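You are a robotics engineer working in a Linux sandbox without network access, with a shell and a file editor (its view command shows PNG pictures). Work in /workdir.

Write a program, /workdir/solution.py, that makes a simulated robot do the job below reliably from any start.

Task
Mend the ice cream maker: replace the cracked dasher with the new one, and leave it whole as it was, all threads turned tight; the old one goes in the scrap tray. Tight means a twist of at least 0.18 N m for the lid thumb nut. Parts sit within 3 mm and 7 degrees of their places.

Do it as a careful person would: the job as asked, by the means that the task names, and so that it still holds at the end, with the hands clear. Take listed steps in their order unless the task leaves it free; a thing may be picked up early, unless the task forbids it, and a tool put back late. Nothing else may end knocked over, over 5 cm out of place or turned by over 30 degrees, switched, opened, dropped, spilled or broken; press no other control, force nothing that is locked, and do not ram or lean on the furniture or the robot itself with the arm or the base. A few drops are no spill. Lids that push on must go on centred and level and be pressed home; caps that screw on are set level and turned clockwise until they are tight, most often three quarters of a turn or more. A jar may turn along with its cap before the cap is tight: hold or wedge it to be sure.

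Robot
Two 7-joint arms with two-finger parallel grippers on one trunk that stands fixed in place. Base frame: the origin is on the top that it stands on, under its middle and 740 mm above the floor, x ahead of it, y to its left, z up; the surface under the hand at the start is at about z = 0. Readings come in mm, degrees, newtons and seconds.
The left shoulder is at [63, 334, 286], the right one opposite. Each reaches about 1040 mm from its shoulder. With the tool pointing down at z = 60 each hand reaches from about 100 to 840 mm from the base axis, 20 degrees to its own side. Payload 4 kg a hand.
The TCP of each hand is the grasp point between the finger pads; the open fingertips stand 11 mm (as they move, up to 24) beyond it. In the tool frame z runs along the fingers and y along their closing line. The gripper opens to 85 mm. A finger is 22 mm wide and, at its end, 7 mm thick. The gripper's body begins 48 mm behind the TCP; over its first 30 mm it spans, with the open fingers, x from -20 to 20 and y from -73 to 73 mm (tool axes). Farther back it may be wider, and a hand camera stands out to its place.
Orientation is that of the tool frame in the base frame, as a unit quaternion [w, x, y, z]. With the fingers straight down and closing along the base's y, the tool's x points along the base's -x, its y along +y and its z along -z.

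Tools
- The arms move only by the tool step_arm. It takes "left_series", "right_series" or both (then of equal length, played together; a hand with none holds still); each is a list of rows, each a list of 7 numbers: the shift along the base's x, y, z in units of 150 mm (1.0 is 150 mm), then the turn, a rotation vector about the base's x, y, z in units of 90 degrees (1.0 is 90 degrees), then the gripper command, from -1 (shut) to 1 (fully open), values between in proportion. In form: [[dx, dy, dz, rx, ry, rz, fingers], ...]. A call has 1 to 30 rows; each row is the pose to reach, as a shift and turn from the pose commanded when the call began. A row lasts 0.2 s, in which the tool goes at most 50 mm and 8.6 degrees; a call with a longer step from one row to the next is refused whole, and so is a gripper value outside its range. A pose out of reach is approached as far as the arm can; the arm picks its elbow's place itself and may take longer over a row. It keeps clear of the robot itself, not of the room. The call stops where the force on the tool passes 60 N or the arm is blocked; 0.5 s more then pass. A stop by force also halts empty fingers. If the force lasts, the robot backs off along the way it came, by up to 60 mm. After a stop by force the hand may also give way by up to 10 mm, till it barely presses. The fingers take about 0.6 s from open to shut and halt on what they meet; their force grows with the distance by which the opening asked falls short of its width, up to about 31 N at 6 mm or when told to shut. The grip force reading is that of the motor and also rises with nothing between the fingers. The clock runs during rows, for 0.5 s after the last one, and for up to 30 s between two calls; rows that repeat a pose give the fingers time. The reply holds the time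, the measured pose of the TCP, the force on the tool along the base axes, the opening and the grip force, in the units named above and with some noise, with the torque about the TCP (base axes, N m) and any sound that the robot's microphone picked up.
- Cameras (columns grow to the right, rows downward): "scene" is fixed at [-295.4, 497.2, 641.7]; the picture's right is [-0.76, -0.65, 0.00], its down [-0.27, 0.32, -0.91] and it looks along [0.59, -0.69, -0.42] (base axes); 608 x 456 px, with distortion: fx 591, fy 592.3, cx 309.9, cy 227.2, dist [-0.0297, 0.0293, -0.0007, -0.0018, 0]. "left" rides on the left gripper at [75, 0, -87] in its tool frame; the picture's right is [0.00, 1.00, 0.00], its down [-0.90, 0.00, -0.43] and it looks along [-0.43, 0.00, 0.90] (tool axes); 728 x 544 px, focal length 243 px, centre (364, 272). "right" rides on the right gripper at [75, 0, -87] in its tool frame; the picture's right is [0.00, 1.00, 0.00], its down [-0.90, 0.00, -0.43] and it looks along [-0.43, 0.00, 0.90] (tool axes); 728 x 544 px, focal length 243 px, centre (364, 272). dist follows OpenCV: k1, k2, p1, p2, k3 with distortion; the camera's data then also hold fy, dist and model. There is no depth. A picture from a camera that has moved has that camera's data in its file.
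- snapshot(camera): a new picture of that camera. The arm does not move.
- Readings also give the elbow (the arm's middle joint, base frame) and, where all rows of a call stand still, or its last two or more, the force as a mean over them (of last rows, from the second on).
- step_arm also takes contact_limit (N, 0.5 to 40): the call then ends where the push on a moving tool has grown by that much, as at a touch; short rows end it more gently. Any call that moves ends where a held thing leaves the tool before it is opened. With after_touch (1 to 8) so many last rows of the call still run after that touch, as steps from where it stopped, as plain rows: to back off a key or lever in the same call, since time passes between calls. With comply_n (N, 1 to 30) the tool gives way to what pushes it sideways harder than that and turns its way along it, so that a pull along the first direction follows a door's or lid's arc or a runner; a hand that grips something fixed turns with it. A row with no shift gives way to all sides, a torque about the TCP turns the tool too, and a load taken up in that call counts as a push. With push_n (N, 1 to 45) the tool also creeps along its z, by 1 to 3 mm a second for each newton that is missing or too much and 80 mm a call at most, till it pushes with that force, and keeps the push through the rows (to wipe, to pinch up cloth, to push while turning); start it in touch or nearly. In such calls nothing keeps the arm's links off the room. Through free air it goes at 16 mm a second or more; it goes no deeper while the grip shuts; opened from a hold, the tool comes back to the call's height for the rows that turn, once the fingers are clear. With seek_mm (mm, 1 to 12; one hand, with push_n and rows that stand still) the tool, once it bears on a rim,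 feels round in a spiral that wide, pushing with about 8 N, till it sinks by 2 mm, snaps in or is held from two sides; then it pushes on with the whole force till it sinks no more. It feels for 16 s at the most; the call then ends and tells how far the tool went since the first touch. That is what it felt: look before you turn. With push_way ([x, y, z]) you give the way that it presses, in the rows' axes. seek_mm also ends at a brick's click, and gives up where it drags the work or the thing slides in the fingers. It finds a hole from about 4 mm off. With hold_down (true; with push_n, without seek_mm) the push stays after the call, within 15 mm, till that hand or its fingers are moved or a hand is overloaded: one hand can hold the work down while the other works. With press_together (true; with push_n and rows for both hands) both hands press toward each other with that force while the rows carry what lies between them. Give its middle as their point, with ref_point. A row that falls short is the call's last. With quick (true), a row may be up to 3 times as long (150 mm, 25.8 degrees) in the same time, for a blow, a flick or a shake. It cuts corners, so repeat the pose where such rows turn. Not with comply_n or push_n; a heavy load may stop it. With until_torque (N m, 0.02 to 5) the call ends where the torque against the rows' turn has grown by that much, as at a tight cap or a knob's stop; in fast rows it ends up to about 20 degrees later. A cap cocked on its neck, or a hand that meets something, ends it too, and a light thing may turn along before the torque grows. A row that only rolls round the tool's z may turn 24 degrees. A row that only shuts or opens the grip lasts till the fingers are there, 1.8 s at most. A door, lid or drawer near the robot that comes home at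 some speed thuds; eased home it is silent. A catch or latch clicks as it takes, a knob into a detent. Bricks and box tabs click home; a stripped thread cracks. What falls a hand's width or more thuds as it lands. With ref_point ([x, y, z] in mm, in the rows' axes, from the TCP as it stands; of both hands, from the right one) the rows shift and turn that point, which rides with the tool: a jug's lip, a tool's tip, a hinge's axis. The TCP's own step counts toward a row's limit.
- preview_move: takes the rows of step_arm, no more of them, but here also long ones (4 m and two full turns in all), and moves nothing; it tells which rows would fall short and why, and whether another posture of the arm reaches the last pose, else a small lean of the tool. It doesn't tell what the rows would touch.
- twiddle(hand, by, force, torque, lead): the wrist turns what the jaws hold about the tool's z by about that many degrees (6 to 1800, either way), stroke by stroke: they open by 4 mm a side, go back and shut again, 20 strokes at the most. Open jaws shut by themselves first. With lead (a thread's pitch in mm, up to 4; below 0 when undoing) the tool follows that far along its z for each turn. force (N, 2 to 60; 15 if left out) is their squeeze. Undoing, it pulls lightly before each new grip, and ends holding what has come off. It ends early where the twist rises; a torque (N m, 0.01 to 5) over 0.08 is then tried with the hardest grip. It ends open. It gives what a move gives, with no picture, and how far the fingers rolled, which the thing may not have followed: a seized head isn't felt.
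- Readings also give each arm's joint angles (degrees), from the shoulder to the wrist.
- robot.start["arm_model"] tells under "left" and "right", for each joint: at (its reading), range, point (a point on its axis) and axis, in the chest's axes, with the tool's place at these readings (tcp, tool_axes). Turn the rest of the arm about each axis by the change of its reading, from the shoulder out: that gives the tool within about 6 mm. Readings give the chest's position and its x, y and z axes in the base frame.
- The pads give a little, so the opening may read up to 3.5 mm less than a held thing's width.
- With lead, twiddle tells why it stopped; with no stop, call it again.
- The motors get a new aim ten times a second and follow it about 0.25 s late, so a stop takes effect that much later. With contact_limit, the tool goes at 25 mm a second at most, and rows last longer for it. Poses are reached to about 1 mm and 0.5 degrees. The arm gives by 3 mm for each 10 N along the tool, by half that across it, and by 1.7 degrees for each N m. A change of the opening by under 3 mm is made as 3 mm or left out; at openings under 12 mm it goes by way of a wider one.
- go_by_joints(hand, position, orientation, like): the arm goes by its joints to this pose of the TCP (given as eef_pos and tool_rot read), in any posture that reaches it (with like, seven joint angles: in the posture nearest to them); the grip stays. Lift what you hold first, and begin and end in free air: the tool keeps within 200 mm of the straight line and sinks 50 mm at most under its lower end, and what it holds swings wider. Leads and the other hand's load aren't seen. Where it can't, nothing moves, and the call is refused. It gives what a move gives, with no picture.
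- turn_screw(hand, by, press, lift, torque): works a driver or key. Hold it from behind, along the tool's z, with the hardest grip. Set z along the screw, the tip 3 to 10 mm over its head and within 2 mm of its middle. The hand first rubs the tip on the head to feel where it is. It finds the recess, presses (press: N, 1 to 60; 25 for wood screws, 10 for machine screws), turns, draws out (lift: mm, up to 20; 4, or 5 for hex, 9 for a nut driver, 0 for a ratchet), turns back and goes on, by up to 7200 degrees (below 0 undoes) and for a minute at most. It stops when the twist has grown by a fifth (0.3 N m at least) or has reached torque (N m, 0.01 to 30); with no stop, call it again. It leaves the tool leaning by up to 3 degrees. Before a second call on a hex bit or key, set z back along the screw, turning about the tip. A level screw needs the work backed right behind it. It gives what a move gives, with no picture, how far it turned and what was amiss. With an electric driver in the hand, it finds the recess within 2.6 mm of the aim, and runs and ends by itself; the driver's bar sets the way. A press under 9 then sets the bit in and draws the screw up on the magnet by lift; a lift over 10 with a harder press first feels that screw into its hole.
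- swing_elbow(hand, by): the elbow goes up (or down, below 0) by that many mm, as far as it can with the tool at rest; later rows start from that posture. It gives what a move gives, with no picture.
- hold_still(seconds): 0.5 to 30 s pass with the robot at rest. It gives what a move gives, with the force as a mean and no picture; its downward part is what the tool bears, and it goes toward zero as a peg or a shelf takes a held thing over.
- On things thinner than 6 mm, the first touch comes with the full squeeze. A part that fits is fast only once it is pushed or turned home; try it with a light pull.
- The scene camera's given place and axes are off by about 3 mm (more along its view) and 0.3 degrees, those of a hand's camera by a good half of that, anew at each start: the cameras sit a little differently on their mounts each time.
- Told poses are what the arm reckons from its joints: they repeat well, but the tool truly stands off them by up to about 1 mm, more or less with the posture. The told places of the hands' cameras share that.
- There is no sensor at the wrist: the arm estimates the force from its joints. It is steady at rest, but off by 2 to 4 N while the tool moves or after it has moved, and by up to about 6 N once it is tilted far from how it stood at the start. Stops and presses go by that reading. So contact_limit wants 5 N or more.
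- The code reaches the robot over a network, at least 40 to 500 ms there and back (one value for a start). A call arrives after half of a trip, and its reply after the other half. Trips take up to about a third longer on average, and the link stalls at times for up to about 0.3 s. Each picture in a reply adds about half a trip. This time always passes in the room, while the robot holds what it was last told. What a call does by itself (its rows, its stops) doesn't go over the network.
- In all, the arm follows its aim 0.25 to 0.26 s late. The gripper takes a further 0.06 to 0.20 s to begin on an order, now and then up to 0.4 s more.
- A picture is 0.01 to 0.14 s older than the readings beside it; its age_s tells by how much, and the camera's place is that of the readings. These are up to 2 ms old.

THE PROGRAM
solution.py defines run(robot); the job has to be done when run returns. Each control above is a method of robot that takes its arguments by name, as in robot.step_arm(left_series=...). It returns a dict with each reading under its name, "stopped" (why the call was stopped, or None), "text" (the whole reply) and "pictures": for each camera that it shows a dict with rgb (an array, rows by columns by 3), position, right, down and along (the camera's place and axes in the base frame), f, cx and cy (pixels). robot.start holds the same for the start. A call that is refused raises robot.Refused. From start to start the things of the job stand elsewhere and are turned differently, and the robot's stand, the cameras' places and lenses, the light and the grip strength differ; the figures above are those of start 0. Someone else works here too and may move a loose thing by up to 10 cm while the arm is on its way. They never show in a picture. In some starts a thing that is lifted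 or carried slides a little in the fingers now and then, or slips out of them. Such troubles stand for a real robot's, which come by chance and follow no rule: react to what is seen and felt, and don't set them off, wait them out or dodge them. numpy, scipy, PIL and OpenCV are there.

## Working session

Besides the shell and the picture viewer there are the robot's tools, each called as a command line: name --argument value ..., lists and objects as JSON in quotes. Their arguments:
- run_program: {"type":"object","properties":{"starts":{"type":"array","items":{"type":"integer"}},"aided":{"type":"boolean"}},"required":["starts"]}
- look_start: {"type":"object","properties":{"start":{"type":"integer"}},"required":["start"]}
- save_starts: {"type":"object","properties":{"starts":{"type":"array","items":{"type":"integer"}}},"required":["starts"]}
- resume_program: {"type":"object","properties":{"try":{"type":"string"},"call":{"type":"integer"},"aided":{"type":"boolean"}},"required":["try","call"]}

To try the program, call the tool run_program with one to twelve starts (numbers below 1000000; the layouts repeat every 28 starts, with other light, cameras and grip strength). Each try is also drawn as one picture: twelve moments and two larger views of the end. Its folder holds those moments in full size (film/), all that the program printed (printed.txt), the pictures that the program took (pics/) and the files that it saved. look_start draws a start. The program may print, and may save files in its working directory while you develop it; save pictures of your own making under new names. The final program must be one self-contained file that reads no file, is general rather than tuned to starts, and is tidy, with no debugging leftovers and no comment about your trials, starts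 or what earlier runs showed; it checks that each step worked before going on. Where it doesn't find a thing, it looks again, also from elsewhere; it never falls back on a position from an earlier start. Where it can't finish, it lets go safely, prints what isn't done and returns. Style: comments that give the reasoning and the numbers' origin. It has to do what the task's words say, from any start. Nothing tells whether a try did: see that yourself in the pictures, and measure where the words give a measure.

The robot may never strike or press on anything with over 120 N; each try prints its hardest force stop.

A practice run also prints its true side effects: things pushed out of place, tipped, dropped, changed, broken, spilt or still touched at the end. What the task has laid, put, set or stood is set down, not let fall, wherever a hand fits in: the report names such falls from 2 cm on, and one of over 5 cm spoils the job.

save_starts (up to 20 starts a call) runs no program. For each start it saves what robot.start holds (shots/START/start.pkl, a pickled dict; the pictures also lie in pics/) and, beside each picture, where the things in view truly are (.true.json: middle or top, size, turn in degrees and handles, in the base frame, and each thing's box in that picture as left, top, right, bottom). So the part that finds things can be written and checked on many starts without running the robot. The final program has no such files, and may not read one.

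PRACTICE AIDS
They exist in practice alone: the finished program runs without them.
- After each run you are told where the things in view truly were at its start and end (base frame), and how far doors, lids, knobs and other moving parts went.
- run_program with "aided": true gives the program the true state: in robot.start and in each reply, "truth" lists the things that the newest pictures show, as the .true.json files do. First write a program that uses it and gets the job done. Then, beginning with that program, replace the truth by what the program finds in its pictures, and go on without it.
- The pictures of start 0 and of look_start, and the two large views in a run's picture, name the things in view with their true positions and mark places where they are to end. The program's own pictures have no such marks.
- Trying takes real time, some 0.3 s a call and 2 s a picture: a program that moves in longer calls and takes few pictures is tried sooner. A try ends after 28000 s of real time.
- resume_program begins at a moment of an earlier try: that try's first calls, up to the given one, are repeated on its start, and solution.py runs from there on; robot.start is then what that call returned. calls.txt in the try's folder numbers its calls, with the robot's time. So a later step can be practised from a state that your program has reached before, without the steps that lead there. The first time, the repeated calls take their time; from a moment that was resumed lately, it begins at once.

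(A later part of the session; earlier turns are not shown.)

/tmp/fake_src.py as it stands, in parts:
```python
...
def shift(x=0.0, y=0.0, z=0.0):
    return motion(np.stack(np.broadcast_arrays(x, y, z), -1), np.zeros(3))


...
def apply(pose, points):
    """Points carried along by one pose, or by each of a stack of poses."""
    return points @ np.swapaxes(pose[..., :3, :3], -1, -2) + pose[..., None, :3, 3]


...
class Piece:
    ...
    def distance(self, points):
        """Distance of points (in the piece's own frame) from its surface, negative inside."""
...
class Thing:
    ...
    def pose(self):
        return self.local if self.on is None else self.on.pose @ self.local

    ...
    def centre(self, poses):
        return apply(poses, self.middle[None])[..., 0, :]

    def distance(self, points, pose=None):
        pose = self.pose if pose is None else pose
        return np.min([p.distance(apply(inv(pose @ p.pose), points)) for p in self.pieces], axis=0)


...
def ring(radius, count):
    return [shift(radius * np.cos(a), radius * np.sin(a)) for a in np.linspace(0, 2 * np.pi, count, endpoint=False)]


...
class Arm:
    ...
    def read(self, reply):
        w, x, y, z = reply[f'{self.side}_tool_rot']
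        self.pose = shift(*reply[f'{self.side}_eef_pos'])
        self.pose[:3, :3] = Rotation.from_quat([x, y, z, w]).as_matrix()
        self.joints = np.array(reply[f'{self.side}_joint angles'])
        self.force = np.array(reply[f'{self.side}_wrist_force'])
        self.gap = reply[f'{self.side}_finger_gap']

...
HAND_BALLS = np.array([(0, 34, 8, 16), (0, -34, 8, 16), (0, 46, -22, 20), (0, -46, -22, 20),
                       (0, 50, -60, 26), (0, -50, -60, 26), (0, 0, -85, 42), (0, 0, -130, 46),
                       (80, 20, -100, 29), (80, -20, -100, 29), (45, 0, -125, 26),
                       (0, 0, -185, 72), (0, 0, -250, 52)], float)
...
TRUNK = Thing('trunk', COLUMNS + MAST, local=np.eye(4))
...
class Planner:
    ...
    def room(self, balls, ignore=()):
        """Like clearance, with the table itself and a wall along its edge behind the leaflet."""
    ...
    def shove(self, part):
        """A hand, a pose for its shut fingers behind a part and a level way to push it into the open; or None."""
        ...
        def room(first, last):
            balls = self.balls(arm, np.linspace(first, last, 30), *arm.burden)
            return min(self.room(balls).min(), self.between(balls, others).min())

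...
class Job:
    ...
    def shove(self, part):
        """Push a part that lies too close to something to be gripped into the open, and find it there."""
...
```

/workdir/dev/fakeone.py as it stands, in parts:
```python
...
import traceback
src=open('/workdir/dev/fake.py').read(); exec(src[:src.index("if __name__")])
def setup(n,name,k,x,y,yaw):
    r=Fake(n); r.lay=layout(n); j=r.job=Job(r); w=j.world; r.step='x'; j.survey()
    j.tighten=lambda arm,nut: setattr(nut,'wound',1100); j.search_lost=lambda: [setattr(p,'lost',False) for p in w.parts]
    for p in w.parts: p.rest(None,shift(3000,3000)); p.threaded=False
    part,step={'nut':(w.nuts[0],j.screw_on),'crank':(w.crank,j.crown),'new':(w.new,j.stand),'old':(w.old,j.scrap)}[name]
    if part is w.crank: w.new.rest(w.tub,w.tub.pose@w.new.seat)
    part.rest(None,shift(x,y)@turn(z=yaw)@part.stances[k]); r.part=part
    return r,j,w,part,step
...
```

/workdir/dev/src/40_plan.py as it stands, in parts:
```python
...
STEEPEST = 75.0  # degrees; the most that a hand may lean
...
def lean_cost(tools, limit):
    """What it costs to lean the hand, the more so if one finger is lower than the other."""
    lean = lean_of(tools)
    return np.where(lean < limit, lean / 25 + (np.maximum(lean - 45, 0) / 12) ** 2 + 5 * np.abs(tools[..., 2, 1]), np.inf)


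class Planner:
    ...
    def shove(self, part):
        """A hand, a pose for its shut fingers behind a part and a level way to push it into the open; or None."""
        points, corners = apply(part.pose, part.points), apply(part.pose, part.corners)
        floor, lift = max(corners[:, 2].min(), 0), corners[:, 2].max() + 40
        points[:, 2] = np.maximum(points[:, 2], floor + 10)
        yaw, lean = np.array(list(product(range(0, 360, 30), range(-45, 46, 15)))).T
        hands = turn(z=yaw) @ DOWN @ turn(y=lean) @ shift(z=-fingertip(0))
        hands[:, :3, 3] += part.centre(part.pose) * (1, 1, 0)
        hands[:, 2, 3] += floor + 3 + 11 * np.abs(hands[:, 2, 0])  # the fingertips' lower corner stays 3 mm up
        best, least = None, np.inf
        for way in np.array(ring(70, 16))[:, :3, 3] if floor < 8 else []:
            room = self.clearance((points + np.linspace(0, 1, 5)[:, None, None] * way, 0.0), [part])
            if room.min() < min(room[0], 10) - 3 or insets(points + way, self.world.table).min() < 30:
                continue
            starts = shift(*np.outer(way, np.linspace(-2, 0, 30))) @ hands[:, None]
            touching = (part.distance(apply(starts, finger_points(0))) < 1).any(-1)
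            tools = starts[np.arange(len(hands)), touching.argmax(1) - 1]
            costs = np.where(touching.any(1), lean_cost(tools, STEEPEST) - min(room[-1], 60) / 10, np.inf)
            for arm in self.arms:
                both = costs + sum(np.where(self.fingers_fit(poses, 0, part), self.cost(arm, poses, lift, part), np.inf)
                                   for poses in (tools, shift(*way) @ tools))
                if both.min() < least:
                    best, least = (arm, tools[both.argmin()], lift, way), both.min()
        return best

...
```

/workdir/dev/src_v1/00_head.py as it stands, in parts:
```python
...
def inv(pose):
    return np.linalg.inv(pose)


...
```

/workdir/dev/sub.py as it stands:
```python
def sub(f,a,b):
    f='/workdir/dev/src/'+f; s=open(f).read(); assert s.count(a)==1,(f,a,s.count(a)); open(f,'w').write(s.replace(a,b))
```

```bash
cd /workdir/dev; grep -n 'FAIL\|ok' /tmp/drop1.txt | cut -c1-90; cat > t13.py <<'E'
src=open('/workdir/dev/fakeone.py').read(); exec(src[:src.rindex("if __name__")])
for a in sys.argv[1:]:
    a=a.split(','); r,j,w,part,step=setup(int(a[0]),a[1],*map(int,a[2:])); P=j.planner
    print(a,'in tub frame',(inv(w.tub.pose)@np.r_[part.centre(part.pose),1]).round(),'tub',w.tub.pose[:2,3],{t.name[:6]:int(t.distance(part.centre(part.pose)[None])[0]) for t in w.bases+[TRUNK]})
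    oc=P.cost; of=P.fingers_fit; L=[]
    def cost(arm,tools,lift,p):
        c=oc(arm,tools,lift,p); hb=[(P.room((apply(shift(z=h)@tools,HAND_BALLS[f:,:3]),HAND_BALLS[f:,3]),[p])>6) for h,f in((0,2),(lift,0))]
        L.append((of(tools,0,p),hb[0],hb[1],np.isfinite(c))); return c
    P.cost=cost; P.shove(part)
    for k in range(0,len(L),4):
        print('   ',[[int(x) for x in np.cumprod(l,0).sum(1)] for l in L[k:k+4]])
E
OMP_NUM_THREADS=1 python3 t13.py 4,nut,1,194,-333,-97 10,crank,1,514,-90,-69 12,nut,2,376,-262,-88 12,nut,2,184,-284,-166 25,nut,1,311,-114,-73
```

```text
4:     FAIL first thumb nut at [ 194. -333.] yaw -97, tub 23 ['neither hand can lay the fi
7:     ok first thumb nut at [ 190. -370.] yaw -39, dasher holder 8 ['neither hand can bri
11:     FAIL crank at [514. -90.] yaw -69, tub 25 ['neither hand can lay the crank a']
13:     FAIL first thumb nut at [ 184. -284.] yaw -166, tub 13 ['neither hand can lay the 
15:     FAIL first thumb nut at [ 376. -262.] yaw -88, tub 15 ['neither hand can lay the f
17:     FAIL crank at [ 144. -397.] yaw 125, trunk 12 ['neither hand can lay the crank a']
22:     FAIL cracked dasher at [883. 398.] yaw -172, scrap tray 135 ['neither hand can bri
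25:     FAIL first thumb nut at [ 133. -187.] yaw -140, tub 4 ['neither hand can lay the f
28:     ok first thumb nut at [397.  17.] yaw 67, leaflet 26 ['neither hand can bring the 
35:     FAIL first thumb nut at [ 467. -400.] yaw 9, tub 12 ['neither hand can lay the fir
38:     FAIL crank at [  66. -128.] yaw -27, tub 41 ['neither hand can lay the crank a']
41:     ok first thumb nut at [160.   7.] yaw 17, trunk 78 ['neither hand can bring the fi
43:     FAIL first thumb nut at [328. -32.] yaw -17, tub 51 ['neither hand can bring the f
47:     FAIL cracked dasher at [803. 234.] yaw 149, scrap tray 163 ['neither hand can brin
49:     FAIL crank at [ 159. -165.] yaw 91, tub 11 ['neither hand can lay the crank a']
51:     FAIL first thumb nut at [ 311. -114.] yaw -73, tub 26 ['neither hand can lay the f
53:     FAIL crank at [ 188. -302.] yaw -37, tub 22 ['neither hand can lay the crank a']
55:     FAIL cracked dasher at [ 62. -89.] yaw 21, tub 37 ['neither hand can lay the crack
['4', 'nut', '1', '194', '-333', '-97'] in tub frame [ 98. -39.  14.   1.] tub [ 232. -245.] {'leafle': 307, 'tub': 35, 'dasher': 135, 'scrap ': 352, 'trunk': 83}
    [[84, 2, 0, 0], [82, 8, 2, 0], [84, 2, 0, 0], [82, 8, 2, 0]]
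    [[84, 14, 9, 0], [80, 0, 0, 0], [84, 14, 9, 2], [80, 0, 0, 0]]
    [[10, 1, 0, 0], [84, 4, 2, 0], [10, 1, 0, 0], [84, 4, 2, 1]]
    [[0, 0, 0, 0], [84, 10, 8, 0], [0, 0, 0, 0], [84, 10, 8, 1]]
    [[0, 0, 0, 0], [84, 11, 7, 0], [0, 0, 0, 0], [84, 11, 7, 1]]
    [[2, 0, 0, 0], [84, 20, 12, 0], [2, 0, 0, 0], [84, 20, 12, 1]]
    [[4, 0, 0, 0], [84, 16, 12, 0], [4, 0, 0, 0], [84, 16, 12, 3]]
    [[76, 0, 0, 0], [84, 15, 8, 0], [76, 0, 0, 0], [84, 15, 8, 2]]
    [[84, 0, 0, 0], [84, 9, 5, 0], [84, 0, 0, 0], [84, 9, 5, 1]]
['10', 'crank', '1', '514', '-90', '-69'] in tub frame [-106.   53.   38.    1.] tub [ 439. -168.] {'leafle': 78, 'tub': 48, 'dasher': 367, 'scrap ': 182, 'trunk': 446}
    [[84, 1, 0, 0], [84, 3, 3, 2], [84, 1, 0, 0], [84, 3, 3, 2]]
    [[84, 4, 4, 3], [84, 3, 3, 0], [84, 4, 4, 2], [84, 3, 3, 3]]
    [[84, 6, 6, 2], [84, 2, 1, 1], [84, 6, 6, 4], [84, 2, 1, 1]]
    [[84, 9, 9, 6], [84, 1, 0, 0], [84, 9, 9, 7], [84, 1, 0, 0]]
    [[84, 3, 2, 2], [84, 4, 4, 3], [84, 3, 2, 1], [84, 4, 4, 2]]
    [[84, 1, 0, 0], [84, 4, 4, 0], [84, 1, 0, 0], [84, 4, 4, 3]]
    [[84, 1, 0, 0], [84, 7, 7, 4], [84, 1, 0, 0], [84, 7, 7, 6]]
['12', 'nut', '2', '376', '-262', '-88'] in tub frame [-103.   -9.   10.    1.] tub [ 283. -307.] {'leafle': 121, 'tub': 33, 'dasher': 282, 'scrap ': 102, 'trunk': 273}
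    [[0, 0, 0, 0], [84, 7, 2, 2], [0, 0, 0, 0], [84, 7, 2, 1]]
    [[0, 0, 0, 0], [84, 8, 4, 4], [0, 0, 0, 0], [84, 8, 4, 3]]
    [[0, 0, 0, 0], [84, 11, 9, 8], [0, 0, 0, 0], [84, 11, 9, 5]]
    [[0, 0, 0, 0], [84, 10, 10, 10], [0, 0, 0, 0], [84, 10, 10, 6]]
    [[64, 2, 0, 0], [84, 7, 7, 7], [64, 2, 0, 0], [84, 7, 7, 4]]
    [[84, 1, 1, 0], [84, 6, 5, 5], [84, 1, 1, 1], [84, 6, 5, 3]]
    [[84, 3, 1, 0], [78, 4, 0, 0], [84, 3, 1, 1], [78, 4, 0, 0]]
    [[84, 9, 8, 7], [62, 2, 0, 0], [84, 9, 8, 6], [62, 2, 0, 0]]
    [[84, 5, 1, 1], [84, 0, 0, 0], [84, 5, 1, 1], [84, 0, 0, 0]]
    [[80, 4, 0, 0], [84, 7, 5, 0], [80, 4, 0, 0], [84, 7, 5, 3]]
    [[8, 3, 0, 0], [84, 8, 3, 1], [8, 3, 0, 0], [84, 8, 3, 2]]
['12', 'nut', '2', '184', '-284', '-166'] in tub frame [ 84. -57.  10.   1.] tub [ 283. -307.] {'leafle': 314, 'tub': 31, 'dasher': 178, 'scrap ': 127, 'trunk': 82}
    [[84, 0, 0, 0], [84, 11, 10, 10], [84, 0, 0, 0], [84, 11, 10, 2]]
    [[84, 0, 0, 0], [84, 11, 11, 9], [84, 0, 0, 0], [84, 11, 11, 2]]
    [[12, 0, 0, 0], [84, 12, 12, 10], [12, 0, 0, 0], [84, 12, 12, 2]]
    [[0, 0, 0, 0], [84, 7, 7, 5], [0, 0, 0, 0], [84, 7, 7, 2]]
    [[0, 0, 0, 0], [84, 3, 3, 1], [0, 0, 0, 0], [84, 3, 3, 0]]
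    [[18, 8, 4, 4], [84, 0, 0, 0], [18, 8, 4, 0], [84, 0, 0, 0]]
    [[84, 10, 10, 10], [84, 0, 0, 0], [84, 10, 10, 2], [84, 0, 0, 0]]
    [[84, 8, 8, 8], [84, 0, 0, 0], [84, 8, 8, 2], [84, 0, 0, 0]]
['25', 'nut', '1', '311', '-114', '-73'] in tub frame [64. 93. 14.  1.] tub [ 228. -197.] {'leafle': 66, 'tub': 42, 'dasher': 244, 'scrap ': 66, 'trunk': 272}
    [[2, 0, 0, 0], [84, 7, 7, 5], [2, 0, 0, 0], [84, 7, 7, 5]]
    [[72, 0, 0, 0], [84, 9, 9, 5], [72, 0, 0, 0], [84, 9, 9, 7]]
    [[84, 0, 0, 0], [84, 3, 3, 1], [84, 0, 0, 0], [84, 3, 3, 2]]
    [[84, 3, 3, 2], [84, 0, 0, 0], [84, 3, 3, 3], [84, 0, 0, 0]]
    [[84, 3, 1, 1], [84, 0, 0, 0], [84, 3, 1, 1], [84, 0, 0, 0]]
```

```bash
cd /workdir/dev; python3 - <<'E'
from sub import sub
sub('40_plan.py','product(range(0, 360, 30), range(-45, 46, 15))','product(range(0, 360, 15), range(-48, 61, 12))')
sub('40_plan.py','ring(70, 16)','ring(45, 16)')
sub('40_plan.py','np.linspace(-2, 0, 30)','np.linspace(-3, 0, 30)')
sub('40_plan.py','''            costs = np.where(touching.any(1), lean_cost(tools, STEEPEST) - min(room[-1], 60) / 10, np.inf)
''','''            worth = min(room[-1], 60) / 10 - norm(points.mean(0) + way - (400, 0, 0)) / 40  # room, and easy reach
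            costs = np.where(touching.any(1), lean_cost(tools, STEEPEST) - worth, np.inf)
''')
E
export OMP_NUM_THREADS=1; python3 fakeone.py 6,nut,2,190,-370,-39 17,nut,2,328,-32,-17 21,old,0,803,234,149 > /tmp/a.txt 2>&1 & sleep 1; python3 fakeone.py 4,nut,1,194,-333,-97 10,crank,1,514,-90,-69 12,nut,2,376,-262,-88 12,nut,2,184,-284,-166 25,nut,1,311,-114,-73 2>&1 | cut -c1-190; wait; cut -c1-190 /tmp/a.txt
```

```text
## (4, 'nut', 1, 194, -333, -97) tub [ 232. -245.]
   neither hand can lay the first thumb nut aside
## (10, 'crank', 1, 514, -90, -69) tub [ 439. -168.]
  pick l at [482. -58.  16.] z-axis [-0.4  0.9  0. ] lean 50.0 upright lean 40.0
  pick l at [ 280. -150.    0.] z-axis [0. 0. 1.] lean 0.0 upright lean 0.0
  done [] 21
## (12, 'nut', 2, 376, -262, -88) tub [ 283. -307.]
   neither hand can lay the first thumb nut aside
## (12, 'nut', 2, 184, -284, -166) tub [ 283. -307.]
   neither hand can lay the first thumb nut aside
## (25, 'nut', 1, 311, -114, -73) tub [ 228. -197.]
   neither hand can lay the first thumb nut aside
## (6, 'nut', 2, 190, -370, -39) tub [ 263. -194.]
  pick l at [ 190. -370.   20.] z-axis [ 0. -0. -1.] lean 0.0 upright lean 180.0
  pick l at [220. -30.  20.] z-axis [-0. -0. -1.] lean 0.0 upright lean 180.0
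  pick l at [220. -30.  20.] z-axis [-0. -0. -1.] lean 0.0 upright lean 180.0
  pick l at [220. -30.  20.] z-axis [-0. -0. -1.] lean 0.0 upright lean 180.0
  pick l at [220. -30.  20.] z-axis [-0. -0. -1.] lean 0.0 upright lean 180.0
   neither hand can bring the first thumb nut to its place
## (17, 'nut', 2, 328, -32, -17) tub [ 312. -168.]
  pick r at [328. -32.  20.] z-axis [ 0. -0. -1.] lean 10.0 upright lean 170.0
  pick r at [190. -60.  20.] z-axis [ 0. -0. -1.] lean 0.0 upright lean 180.0
  pick r at [280.   0.  20.] z-axis [ 0. -0. -1.] lean 0.0 upright lean 180.0
  pick r at [280.   0.  20.] z-axis [ 0. -0. -1.] lean 0.0 upright lean 180.0
  pick r at [280.   0.  20.] z-axis [ 0. -0. -1.] lean 0.0 upright lean 180.0
   neither hand can bring the first thumb nut to its place
## (21, 'old', 0, 803, 234, 149) tub [529.  43.]
  pick l at [761. 127.   5.] z-axis [0.5 0.9 0. ] lean 30.0 upright lean 120.0
  done [] 17
```

```bash
cd /workdir/dev; ls; wc -l src/*; cat src/00_head.py src/10_things.py src/20_arm.py
```

```text
aid.py
brief.sh
build.sh
cal.py
cal2.py
cal3.py
cols.py
crop.py
dims.py
dropall.sh
ds.py
fake.py
fakeall.sh
fakedrop.py
fakeone.py
geo.py
kin.py
lay.py
lib0.py
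log.py
m1.png
m2.png
mont.py
nuts.py
plotlay.py
prev.py
probes.py
ramp.py
src
src_v1
src_v2
src_v3
sub.py
t1.py
t10.py
t11.py
t12.py
t13.py
t2.py
t3.py
t4.py
t5.py
t6.py
t7.py
t8.py
t9.py
tfind.py
tfind2.py
tfol.py
tfol2.py
two.sh
x1.py
   79 src/00_head.py
  230 src/10_things.py
  174 src/20_arm.py
  328 src/30_vision.py
  320 src/40_plan.py
  379 src/50_job.py
   55 src/60_run.py
 1565 total
"""Mend the ice cream maker: replace the cracked dasher with the new one.

The order is the leaflet's, backwards and then forwards: crank, thumb nuts and lid come off and
wait on the table, the cracked dasher is laid in the scrap tray, the new one is stood in the can,
and lid, nuts and crank go back on.

Every thing is a model of a few boxes and cylinders. The models serve to find the things in the
pictures, to fit their outlines for an exact place, and to keep the arms clear of them. The hand
looks before each grip and before each setting down, and goes the last stretch by touch. A step
that meets something unexpected raises Trouble and is planned anew from what is seen then.

Units are mm, degrees and newtons; poses are 4 x 4 matrices, in the base frame unless told otherwise.
"""
from functools import cache
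from itertools import product, repeat

import cv2
import numpy as np
from numpy.linalg import inv, norm
from scipy.ndimage import gaussian_filter1d
from scipy.spatial import ConvexHull
from scipy.spatial.transform import Rotation


class Trouble(Exception):
    """A step did not go as expected; the text says what was seen or felt."""


# ---------------------------------------------------------------------------------------- poses

def motion(way, rotation):
    """The pose that turns by a rotation vector and then shifts; stacks of them give a stack."""
    way, rotation = np.broadcast_arrays(way, np.radians(rotation))
    pose = np.tile(np.eye(4), (*way.shape[:-1], 1, 1))
    pose[..., :3, 3] = way
    pose[..., :3, :3] = Rotation.from_rotvec(rotation.reshape(-1, 3).copy()).as_matrix().reshape(*way.shape, 3)
    return pose


def shift(x=0.0, y=0.0, z=0.0):
    return motion(np.stack(np.broadcast_arrays(x, y, z), -1), np.zeros(3))


def turn(x=0.0, y=0.0, z=0.0):
    return motion(np.zeros(3), np.stack(np.broadcast_arrays(x, y, z), -1))


def apply(pose, points):
    """Points carried along by one pose, or by each of a stack of poses."""
    return points @ np.swapaxes(pose[..., :3, :3], -1, -2) + pose[..., None, :3, 3]


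def yaw_of(pose):
    return np.degrees(np.arctan2(pose[..., 1, 0], pose[..., 0, 0]))


def lean_of(tools):
    """How far tool poses lean from pointing straight down."""
    return np.degrees(np.arccos(np.clip(-tools[..., 2, 2], -1, 1)))


def tilt_between(one, other):
    """How far one pose is tipped against another, whatever their yaws."""
    return np.degrees(np.arccos(np.clip(one[2, :3] @ other[2, :3], -1, 1)))


def difference(start, end):
    """The shift and the rotation vector, in base axes, that lead from one pose to another."""
    rotation = Rotation.from_matrix(end[:3, :3] @ start[:3, :3].T)
    return end[:3, 3] - start[:3, 3], rotation.as_rotvec(degrees=True)


def apart(one, other, mm, degrees):
    step, rotation = difference(one, other)
    return norm(step) > mm or norm(rotation) > degrees


DOWN = np.diag([-1.0, 1.0, -1.0, 1.0])  # fingers straight down, closing along y


# --------------------------------------------------------------------------------------- things

# GLOSSY is the top of something black, which can mirror the lamp; PLAIN pieces are not looked for.
WHITE, PALE, PRINTED, GREY, BLACK, GLOSSY, RED, YELLOW, PINE, PLAIN = range(10)


class Piece:
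    """A box or an upright cylinder of one colour, in the frame of the thing it belongs to.

    `hollow` makes a vessel of it, open at the top: the thickness of its wall and of its floor.
    """

    def __init__(self, colour, is_round, half, pose, hollow=None):
        self.colour, self.is_round, self.half, self.pose = colour, is_round, np.array(half, float), pose
        self.hollow = hollow

    def distance(self, points):
        """Distance of points (in the piece's own frame) from its surface, negative inside."""
        over = np.abs(points) - self.half
        if self.is_round:
            over = np.stack([np.hypot(points[..., 0], points[..., 1]) - self.half[0], over[..., 2]], -1)
        distance = norm(np.maximum(over, 0), axis=-1) + np.minimum(over.max(-1), 0)
        if self.hollow:
            wall, floor = self.hollow
            to_wall = -over[..., :-1].max(-1) - wall
            to_wall = np.where(to_wall > 0, np.hypot(to_wall, np.maximum(over[..., -1], 0)), to_wall)
            return np.maximum(distance, np.minimum(to_wall, points[..., 2] + self.half[2] - floor))
        return distance

    def hit(self, eye, rays):
        """At what multiple of its length each ray from the eye meets the piece; infinite if never."""
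        rays = np.where(rays == 0, 1e-9, rays)
        middle, spread = -eye / rays, self.half / np.abs(rays)
        if self.is_round:
            square = (rays[:, :2] ** 2).sum(1, keepdims=True)
            middle[:, :2] = nearest = -rays[:, :2] @ eye[:2, None] / square
            chord = nearest ** 2 + (self.half[0] ** 2 - eye[:2] @ eye[:2]) / square
            spread[:, :2] = np.sign(chord) * np.sqrt(np.abs(chord))
        enter, leave = (middle - spread).max(1), (middle + spread).min(1)
        is_open = self.distance(eye + enter[:, None] * rays) > 0.01 if self.hollow else False
        return np.where((enter > 0) & (enter < leave), np.where(is_open, leave, enter), np.inf)

    def edges(self):
        """Rows for points along the edges: place, the two faces' normals, radius and inner depth.

        The flanks of a cylinder depend on the view: they are points of its axis, with a radius.
        """
        axes, depth = np.eye(3), np.median(self.half)
        spacing = max(2.5, depth / 10)

        def along(axis):
            count = int(2 * self.half[axis] / spacing) + 1
            return np.outer((2 * np.arange(count) + 1) / count - 1, self.half * axes[axis])

        if self.is_round:
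            angles = np.linspace(0, 2 * np.pi, int(2 * np.pi * self.half[0] / spacing), endpoint=False)
            sides = np.stack([np.cos(angles), np.sin(angles), 0 * angles], 1)
            rows = [((side + end) * self.half, side, end, 0) for side in sides for end in (axes[2], -axes[2])]
            rows += [(point, axes[0], side, self.half[0]) for point in along(2) for side in (axes[1], -axes[1])]
        else:
            rows = [(point + (first + second) * self.half, first, second, 0) for k in range(3) for point in along(k)
                    for first in (axes[k - 1], -axes[k - 1]) for second in (axes[k - 2], -axes[k - 2])]
        return np.array([np.r_[(*row, depth)] for row in rows])


def box(colour, xs, ys, zs, pose=np.eye(4), hollow=None):
    low, high = np.array([xs, ys, zs], float).T
    return Piece(colour, False, (high - low) / 2, pose @ shift(*(high + low) / 2), hollow)


def cylinder(colour, radius, zs, x=0.0, y=0.0, hollow=None):
    return Piece(colour, True, (radius, radius, (zs[1] - zs[0]) / 2), shift(x, y, np.mean(zs)), hollow)


# The sizes are measured in the hand cameras' pictures. Each origin lies in the underside; x runs
# along the ears of tub and lid, the crank's arm, the dasher's paddle and the long side of the rest.
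STUD_X = 88.0
TUB = [cylinder(PALE, 70.2, (0, 114.6), hollow=(19, 18)), cylinder(PLAIN, 52, (17, 114), hollow=(1, 1)),
       box(PALE, (65, 101.5), (-13.8, 13.8), (96, 114.6)), box(PALE, (-101.5, -65), (-13.8, 13.8), (96, 114.6)),
       cylinder(PLAIN, 3, (115, 135), STUD_X), cylinder(PLAIN, 3, (115, 135), -STUD_X)]
LID = [cylinder(PALE, 70, (0, 5)), box(PALE, (-102.2, 102.2), (-14.1, 14.1), (0, 5)), cylinder(PALE, 18, (5, 38))]
NUT = [cylinder(BLACK, 14, (8.7, 20)), cylinder(BLACK, 9, (0, 8.7))]
CRANK = [box(RED, (-15.7, 15.7), (-15.7, 15.7), (0, 20.7)), box(RED, (0, 60.5), (-6.5, 6.5), (14, 21)),
         cylinder(WHITE, 8.5, (21, 43), 52)]
HOLDER = [box(PINE, (-54.7, 54.7), (-34.7, 34.7), (0, 21))]
TRAY = [box(GREY, (-94.5, 94.5), (-64.5, 64.5), (0, 30), hollow=(1, 4)),  # it widens toward its rim
        *[box(GREY, (-half, half), (out - 5, out), (27, 30), turn(z=yaw + side))
          for yaw, half, out in ((0, 90, 69), (90, 60, 99)) for side in (0, 180)]]
LEAFLET = [box(PRINTED, (-210, 210), (0, 303), (0, 2), shift(y=-95) @ turn(x=61)),
           box(PRINTED, (-210, 210), (-96, 96), (0, 3)),
           box(PLAIN, (-205, 205), (-68, 85), (0, 45))]  # so that nothing is taken to lie under it


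def dasher(colour):
    return [cylinder(colour, 5, (2, 135)), box(colour, (-3.5, 3.5), (-3.5, 3.5), (135, 151.5)),
            *[box(colour, (x - 4.8, x + 4.8), (-1.9, 1.9), (16.3, 87.7)) for x in (-43, 43)],
            *[box(colour, (-47.8, 47.8), (-1.9, 1.9), (z - 4.2, z + 4.2)) for z in (20.5, 52, 83.5)]]


PINCH = 10.0  # the middle of the closed pads' useful length lies this far beyond the TCP


class Grasp:
    """The ways to pinch a part at a point where it is `width` thick, as tool poses in its frame.

    The closing line lies level in the part at one of the yaws; the hand may lean any way about it.
    """

    def __init__(self, point, width, yaws, cost=0.0):
        self.width, self.cost = width, cost
        yaw, lean = np.array(list(product(yaws, range(0, 360, 10)))).T
        self.tools = shift(*point) @ turn(z=yaw) @ DOWN @ turn(y=lean) @ shift(z=-PINCH)


class Thing:
    """A rigid thing. It rests `on` another thing, in a hand or (None) freely in the room.

    tips: turns about x and y that give the stances in which it can lie on the table, handiest first.
    """

    def __init__(self, name, pieces, on=None, local=None, tips=((0, 0),)):
        self.name, self.pieces, self.on, self.local = name, pieces, on, local
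        self.lost = local is None  # then it has to be looked for, and its pose is only where it was last
        self.corners = np.vstack([apply(p.pose, np.array(list(product((-1, 1), repeat=3))) * p.half) for p in pieces])
        self.low, self.high = self.corners.min(0), self.corners.max(0)
        self.middle = (self.low + self.high) / 2
        axes = [np.linspace(a, b, int((b - a) / 20) + 2) for a, b in zip(self.low, self.high)]
        grid = np.array(list(product(*axes)))
        self.points = grid[self.distance(grid, np.eye(4)) < 8]  # a rough cloud for clearance checks
        self.stances = np.array([shift(z=-apply(turn(*tip), self.corners)[:, 2].min()) @ turn(*tip) for tip in tips])

    @property
    def pose(self):
        return self.local if self.on is None else self.on.pose @ self.local

    @property
    def root(self):
        """The thing that this one stands on, or else itself."""
        return self.on if isinstance(self.on, Thing) else self

    def rest(self, on, pose):
        self.on, self.local, self.lost = on, pose if on is None else inv(on.pose) @ pose, False

    def centre(self, poses):
        return apply(poses, self.middle[None])[..., 0, :]

    def distance(self, points, pose=None):
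        pose = self.pose if pose is None else pose
        return np.min([p.distance(apply(inv(pose @ p.pose), points)) for p in self.pieces], axis=0)


class Part(Thing):
    """A thing that is handled.

    seat: its place in the tub's frame; entry: how high over the seat it can first meet the machine;
    lift: the way up from the seat into free air; lean: how far the hand may lean to fit it;
    nudges: offsets to feel round with when it does not go in at once.
    """

    def __init__(self, name, pieces, on, seat, grasps, entry, lift, lean, nudges=(), tips=((0, 0),)):
        super().__init__(name, pieces, on, seat, tips)
        self.seat, self.grasps, self.entry, self.lift, self.lean = seat, grasps, entry, lift, lean
        self.nudges = [np.eye(4), np.eye(4), *nudges]  # the second try follows a new look
        self.width = grasps[0].width  # where it is being held
        self.origin = on, seat  # where it was taken from
        self.fell_from, self.threaded = None, pieces is NUT
        self.wound = 0.0  # degrees that a nut has been turned on


def ring(radius, count):
    return [shift(radius * np.cos(a), radius * np.sin(a)) for a in np.linspace(0, 2 * np.pi, count, endpoint=False)]


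def twists(*angles):
    return [turn(z=sign * angle) for angle in angles for sign in (1, -1)]


class World:
    """What is known of the things on the table."""

    def __init__(self):
        self.tub, self.holder = Thing('tub', TUB), Thing('dasher holder', HOLDER)
        self.tray, self.leaflet = Thing('scrap tray', TRAY), Thing('leaflet', LEAFLET)
        # The nudges are about as wide as each fit's play: 1.2 mm and 6 degrees for the crank's
        # square hole, 0.7 mm for a nut, 1 mm and 0.7 degrees for the lid, 3 mm for the dasher.
        self.crank = Part('crank', CRANK, self.tub, shift(z=153),
                          [Grasp((0, 0, 17), 32, (0, 180)), Grasp((52, 0, 35), 17, (0, 90, 180, 270), cost=4)],
                          entry=17, lift=60, lean=26, nudges=ring(1.6, 6) + twists(7) + ring(3.2, 12),
                          tips=[(0, 0), (0, -90), (90, 0), (-90, 0), (0, 18), (0, -159)])
        self.nuts = [Part(name, NUT, self.tub, shift(x, 0, 121), [Grasp((0, 0, 18.5), 28, range(0, 360, 30))],
                          entry=14, lift=55, lean=14, nudges=ring(1.0, 6) + ring(2.0, 12),
                          tips=[(0, 0), (0, 90), (0, 180)])
                     for name, x in (('first thumb nut', STUD_X), ('second thumb nut', -STUD_X))]
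        self.lid = Part('lid', LID, self.tub, shift(z=115), [Grasp((0, 0, 26), 36, (90, -90, 60, -60, 120, -120))],
                        entry=55, lift=100, lean=26, nudges=ring(1.4, 6) + twists(0.9, 1.8) + ring(2.8, 12))
        shaft = [Grasp((0, 0, 124), 10, (90, -90)), Grasp((0, 0, 124), 10, (60, -60, 120, -120), cost=3),
                 Grasp((0, 0, 108), 10, (90, -90), cost=3)]
        self.old, self.new = (Part(name, dasher(colour), self.tub, shift(z=18), shaft,
                                   entry=97, lift=135, lean=75, nudges=ring(4, 6) + ring(8, 10), tips=[(90, 0), (-90, 0)])
                              for name, colour in (('cracked dasher', YELLOW), ('new dasher', WHITE)))
        self.new.on, self.new.local = self.holder, shift(z=6)
        self.table = None  # the corners of its outline
        self.bases = [self.leaflet, self.tub, self.holder, self.tray]  # in the order in which they are looked for
        self.dashers = [self.old, self.new]
        self.parts = [self.crank, *self.nuts, self.lid, *self.dashers]
        self.things = self.bases + self.parts

    def placed(self):
        """The things that have been seen somewhere."""
        return [thing for thing in self.things if thing.root.local is not None]

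    def settle(self, thing, pose):
        """Note the pose at which a thing was found, and what it rests on there."""
        if thing is self.tub and thing.local is not None and pose[:3, 0] @ thing.pose[:3, 0] < 0:
            pose = pose @ turn(z=180)  # without its crank it looks the same either way round
        thing.rest(None, pose)
        if thing in self.parts:
            thing.fell_from = None
            off = inv(self.tub.pose @ thing.seat) @ pose
            in_tray = apply(inv(self.tray.pose) @ pose, thing.corners)
            if norm(off[:2, 3]) < 12 and -6 < off[2, 3] < thing.entry + 5 and tilt_between(off, np.eye(4)) < 25:
                thing.rest(self.tub, pose)
            elif thing is self.new and norm((pose - self.holder.pose)[:3, 3]) < 12 and pose[2, 2] > 0.9:
                thing.rest(self.holder, pose)
            elif thing is self.old and (np.abs(in_tray) < self.tray.high + 2).all():
                thing.rest(self.tray, pose)
            thing.threaded = thing.threaded and thing.on is self.tub
            if thing.threaded:
                thing.local = thing.seat

# ----------------------------------------------------------------------------------------- arms

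UPPER_ARM, FOREARM, HAND = 421.0, 314.0, 309.5  # from arm_model: shoulder, elbow, wrist, TCP
OPEN = 85.0
SPARE = 24.0  # the fingers pass a part opened so much wider than it is
TOUCH = 6.0  # N; the force estimate is off by up to 4 N in motion


class Arm:
    """One arm: its readings, its kinematics and its moves."""

    def __init__(self, robot, side):
        self.robot, self.side, self.sign = robot, side, 1 if side == 'left' else -1
        model, chest = robot.start['arm_model'][side], np.array(robot.start['chest position'])
        self.model_joints, self.model_axes = np.array(model['at']), np.array(model['axis'])
        self.model_points = np.array(model['point']) + chest
        self.model_tool = shift(*np.array(model['tcp']) + chest)
        self.model_tool[:3, :3] = np.transpose(model['tool_axes'])
        stretched = self.forward(np.zeros((1, 7)))[1][0]
        self.shoulder = np.append(stretched[0, :2], stretched[1, 2])
        self.opening, self.load, self.glare = OPEN, None, 0.0
        self.read(robot.start)
        self.aim = self.pose.copy()  # the pose last commanded, from which the robot counts the rows

    @property
    def burden(self):
        """The part in the hand and its pose there."""
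        return self.load, self.load and self.load.local

    def read(self, reply):
        w, x, y, z = reply[f'{self.side}_tool_rot']
        self.pose = shift(*reply[f'{self.side}_eef_pos'])
        self.pose[:3, :3] = Rotation.from_quat([x, y, z, w]).as_matrix()
        self.joints = np.array(reply[f'{self.side}_joint angles'])
        self.force = np.array(reply[f'{self.side}_wrist_force'])
        self.gap = reply[f'{self.side}_finger_gap']

    def forward(self, postures):
        """Tool poses and joint points for a stack of postures."""
        carried, points = np.tile(np.eye(4), (len(postures), 1, 1)), []
        for axis, point, change in zip(self.model_axes, self.model_points, (postures - self.model_joints).T):
            points.append(apply(carried, point[None])[:, 0])
            step = np.tile(np.eye(4), (len(postures), 1, 1))
            step[:, :3, :3] = Rotation.from_rotvec(np.outer(change, axis), degrees=True).as_matrix()
            step[:, :3, 3] = point - step[:, :3, :3] @ point
            carried = carried @ step
        return carried @ self.model_tool, np.stack(points, 1)

    def inverse(self, poses, like=None):
        """Postures with the elbow straight up (third joint 0) for a stack of tool poses."""
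        x, y, z = (poses[:, :3, 3] - HAND * poses[:, :3, 2] - self.shoulder).T
        out, heading = np.hypot(x, y), np.arctan2(y, x)
        cosine = (out * out + z * z - UPPER_ARM ** 2 - FOREARM ** 2) / (2 * UPPER_ARM * FOREARM)
        elbow = np.arccos(np.clip(cosine, -1, 1))
        pitch = np.arctan2(out, z) - np.arctan2(FOREARM * np.sin(elbow), UPPER_ARM + FOREARM * np.cos(elbow))
        forearm = Rotation.from_euler('ZY', np.stack([heading, pitch + elbow], 1))
        wrist = forearm.inv().as_matrix() @ poses[:, :3, :3] @ np.diag([-1, -1, 1])
        # Of the wrist's two ways to get there, take the one nearer to `like`, or else the easier one.
        ways = []
        for way in (1, -1):
            twist = np.arctan2(way * wrist[:, 1, 2], way * wrist[:, 0, 2])
            bend = way * np.arccos(np.clip(wrist[:, 2, 2], -1, 1))
            roll = np.arctan2(way * wrist[:, 2, 1], -way * wrist[:, 2, 0])
            ways.append(np.degrees(np.stack([-self.sign * heading, pitch, 0 * pitch, elbow,
                                             self.sign * twist, bend, self.sign * roll], 1)))
        first, second = (self.strain(way) if like is None else np.abs(way - like)[:, 4] for way in ways)
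        return np.where((first <= second)[:, None], *ways)

    @staticmethod
    def strain(postures):
        """A cost that grows toward the joints' limits and is infinite just short of them."""
        heading, _, _, elbow, twist, bend, roll = np.abs(postures).T
        roll = roll + np.minimum(twist, 40) / 2  # with a twisted forearm the roll drifts in straight moves
        cost = (np.maximum(elbow - 130, 0) / 8 + np.maximum(50 - elbow, 0) / 15 + np.maximum(25 - bend, 0) / 15
                + np.maximum(bend - 100, 0) / 15 + (roll / 150) ** 2 + twist / 150 + np.maximum(twist - 70, 0) / 20)
        within = (heading < 150) & (elbow > 14) & (elbow < 143) & (twist < 150) & (bend < 114) & (roll < 166)
        return np.where(within, cost, np.inf)

    def call(self, control, **arguments):
        """Use a control of the robot, take its readings and see that the load is still there."""
        reply = control(**arguments)
        self.read(reply)
        self.aim = self.pose.copy()
        if self.load is not None and self.gap < self.load.width - 6:
            part, self.load = self.load, None
            part.on, part.local = part.origin
            part.lost, part.fell_from = True, self.pose[:3, 3]
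            raise Trouble(f'the {part.name} slipped out of the fingers')
        if 'out of reach' in reply['text']:
            raise Trouble(f'the {self.side} arm fell short of its aim')
        return reply

    def step(self, way=(0, 0, 0), rotation=(0, 0, 0), mm=40.0, degrees=8.0, hold=0, **options):
        """Shift and turn in even rows of at most `mm` and `degrees`; True if an option stopped it."""
        count = int(max(norm(way) / mm, norm(rotation) / degrees)) + 1
        whole = np.append(np.divide(way, 150), np.divide(rotation, 90))
        rows = [[*map(float, whole * min((i + 1) / count, 1)), 2 * self.opening / OPEN - 1]
                for i in range(count + hold)]
        aim = turn(*rotation) @ self.aim
        aim[:3, 3] = self.aim[:3, 3] + way
        stopped = self.call(self.robot.step_arm, **{f'{self.side}_series': rows}, **options)['stopped']
        if stopped and not options:
            raise Trouble(f'the {self.side} arm was stopped: {stopped}')
        if stopped:
            aim[2, 3] = self.pose[2, 3]
        if not apart(aim, self.pose, 5, 2):
            self.aim = aim
        return bool(stopped)

    def move(self, pose, **options):
        return self.step(*difference(self.aim, pose), **options)

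    def feel(self, z, mm=5.0, beyond=0.0):
        """Go straight up or down to a height and a little `beyond` it, unless something is met.

        Gives how far short of the height the hand ends. An early stop counts only once it repeats,
        as the force estimate drifts. The stop comes 0.25 s late: rows of 2 mm add 8 N, of 5 mm 20 N.
        """
        way, short = np.sign(z - self.aim[2, 3]), np.inf
        while True:
            rest = abs(z + way * beyond - self.aim[2, 3])
            stopped = self.step((0, 0, way * min(rest, 28 * mm)), mm=mm, contact_limit=TOUCH)
            before, short = short, way * (z - self.pose[2, 3])
            if short < 3 or before - short < 1:
                return short
            if stopped:
                mm = min(mm, 2.0)

    def roll(self, angle, rise=0.0, **options):
        """Turn the upright hand, anticlockwise seen from above. Faster rows would swing the elbow."""
        return self.step((0, 0, rise), (0, 0, angle), degrees=13, **options)

    def swing(self, first, last, pose):
        """Go by the joints from one posture to another, whose tool pose is given.

        The robot takes only ways that keep near the straight one, so a wide arc goes in halves.
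        """
        middle = (first + last) / 2
        halfway = self.forward(middle[None])[0][0]
        way, rotation = difference(self.pose, pose)
        chord = turn(*rotation / 2) @ self.pose
        chord[:3, 3] = self.pose[:3, 3] + way / 2
        if not apart(halfway, chord, 80, 7):
            x, y, z, w = map(float, Rotation.from_matrix(pose[:3, :3]).as_quat())
            try:
                reply = self.call(self.robot.go_by_joints, hand=self.side, position=pose[:3, 3].tolist(),
                                  orientation=[w, x, y, z], like=last.tolist())
            except self.robot.Refused:
                if not apart(halfway, chord, 12, 3):
                    self.move(pose)
                    return
            else:
                if reply['stopped'] or apart(self.pose, pose, 8, 4):
                    raise Trouble(f'the {self.side} arm did not arrive: {reply["stopped"]}')
                self.aim = pose.copy()
                return
        if np.abs(last - first).max() < 8:
            raise Trouble(f'the {self.side} arm cannot follow its way')
        self.swing(first, middle, halfway)
        self.swing(middle, last, pose)

    def jaws(self, opening):
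        self.opening = opening
        self.step(hold=1)

    def grip(self, part):
        self.jaws(0)
        if abs(self.gap - part.width) > 4:  # the pads give by up to 3.5 mm
            found = self.gap
            self.jaws(part.width + SPARE)
            part.lost = True
            raise Trouble(f'the fingers closed to {found:.0f} mm instead of on the {part.name}')
```

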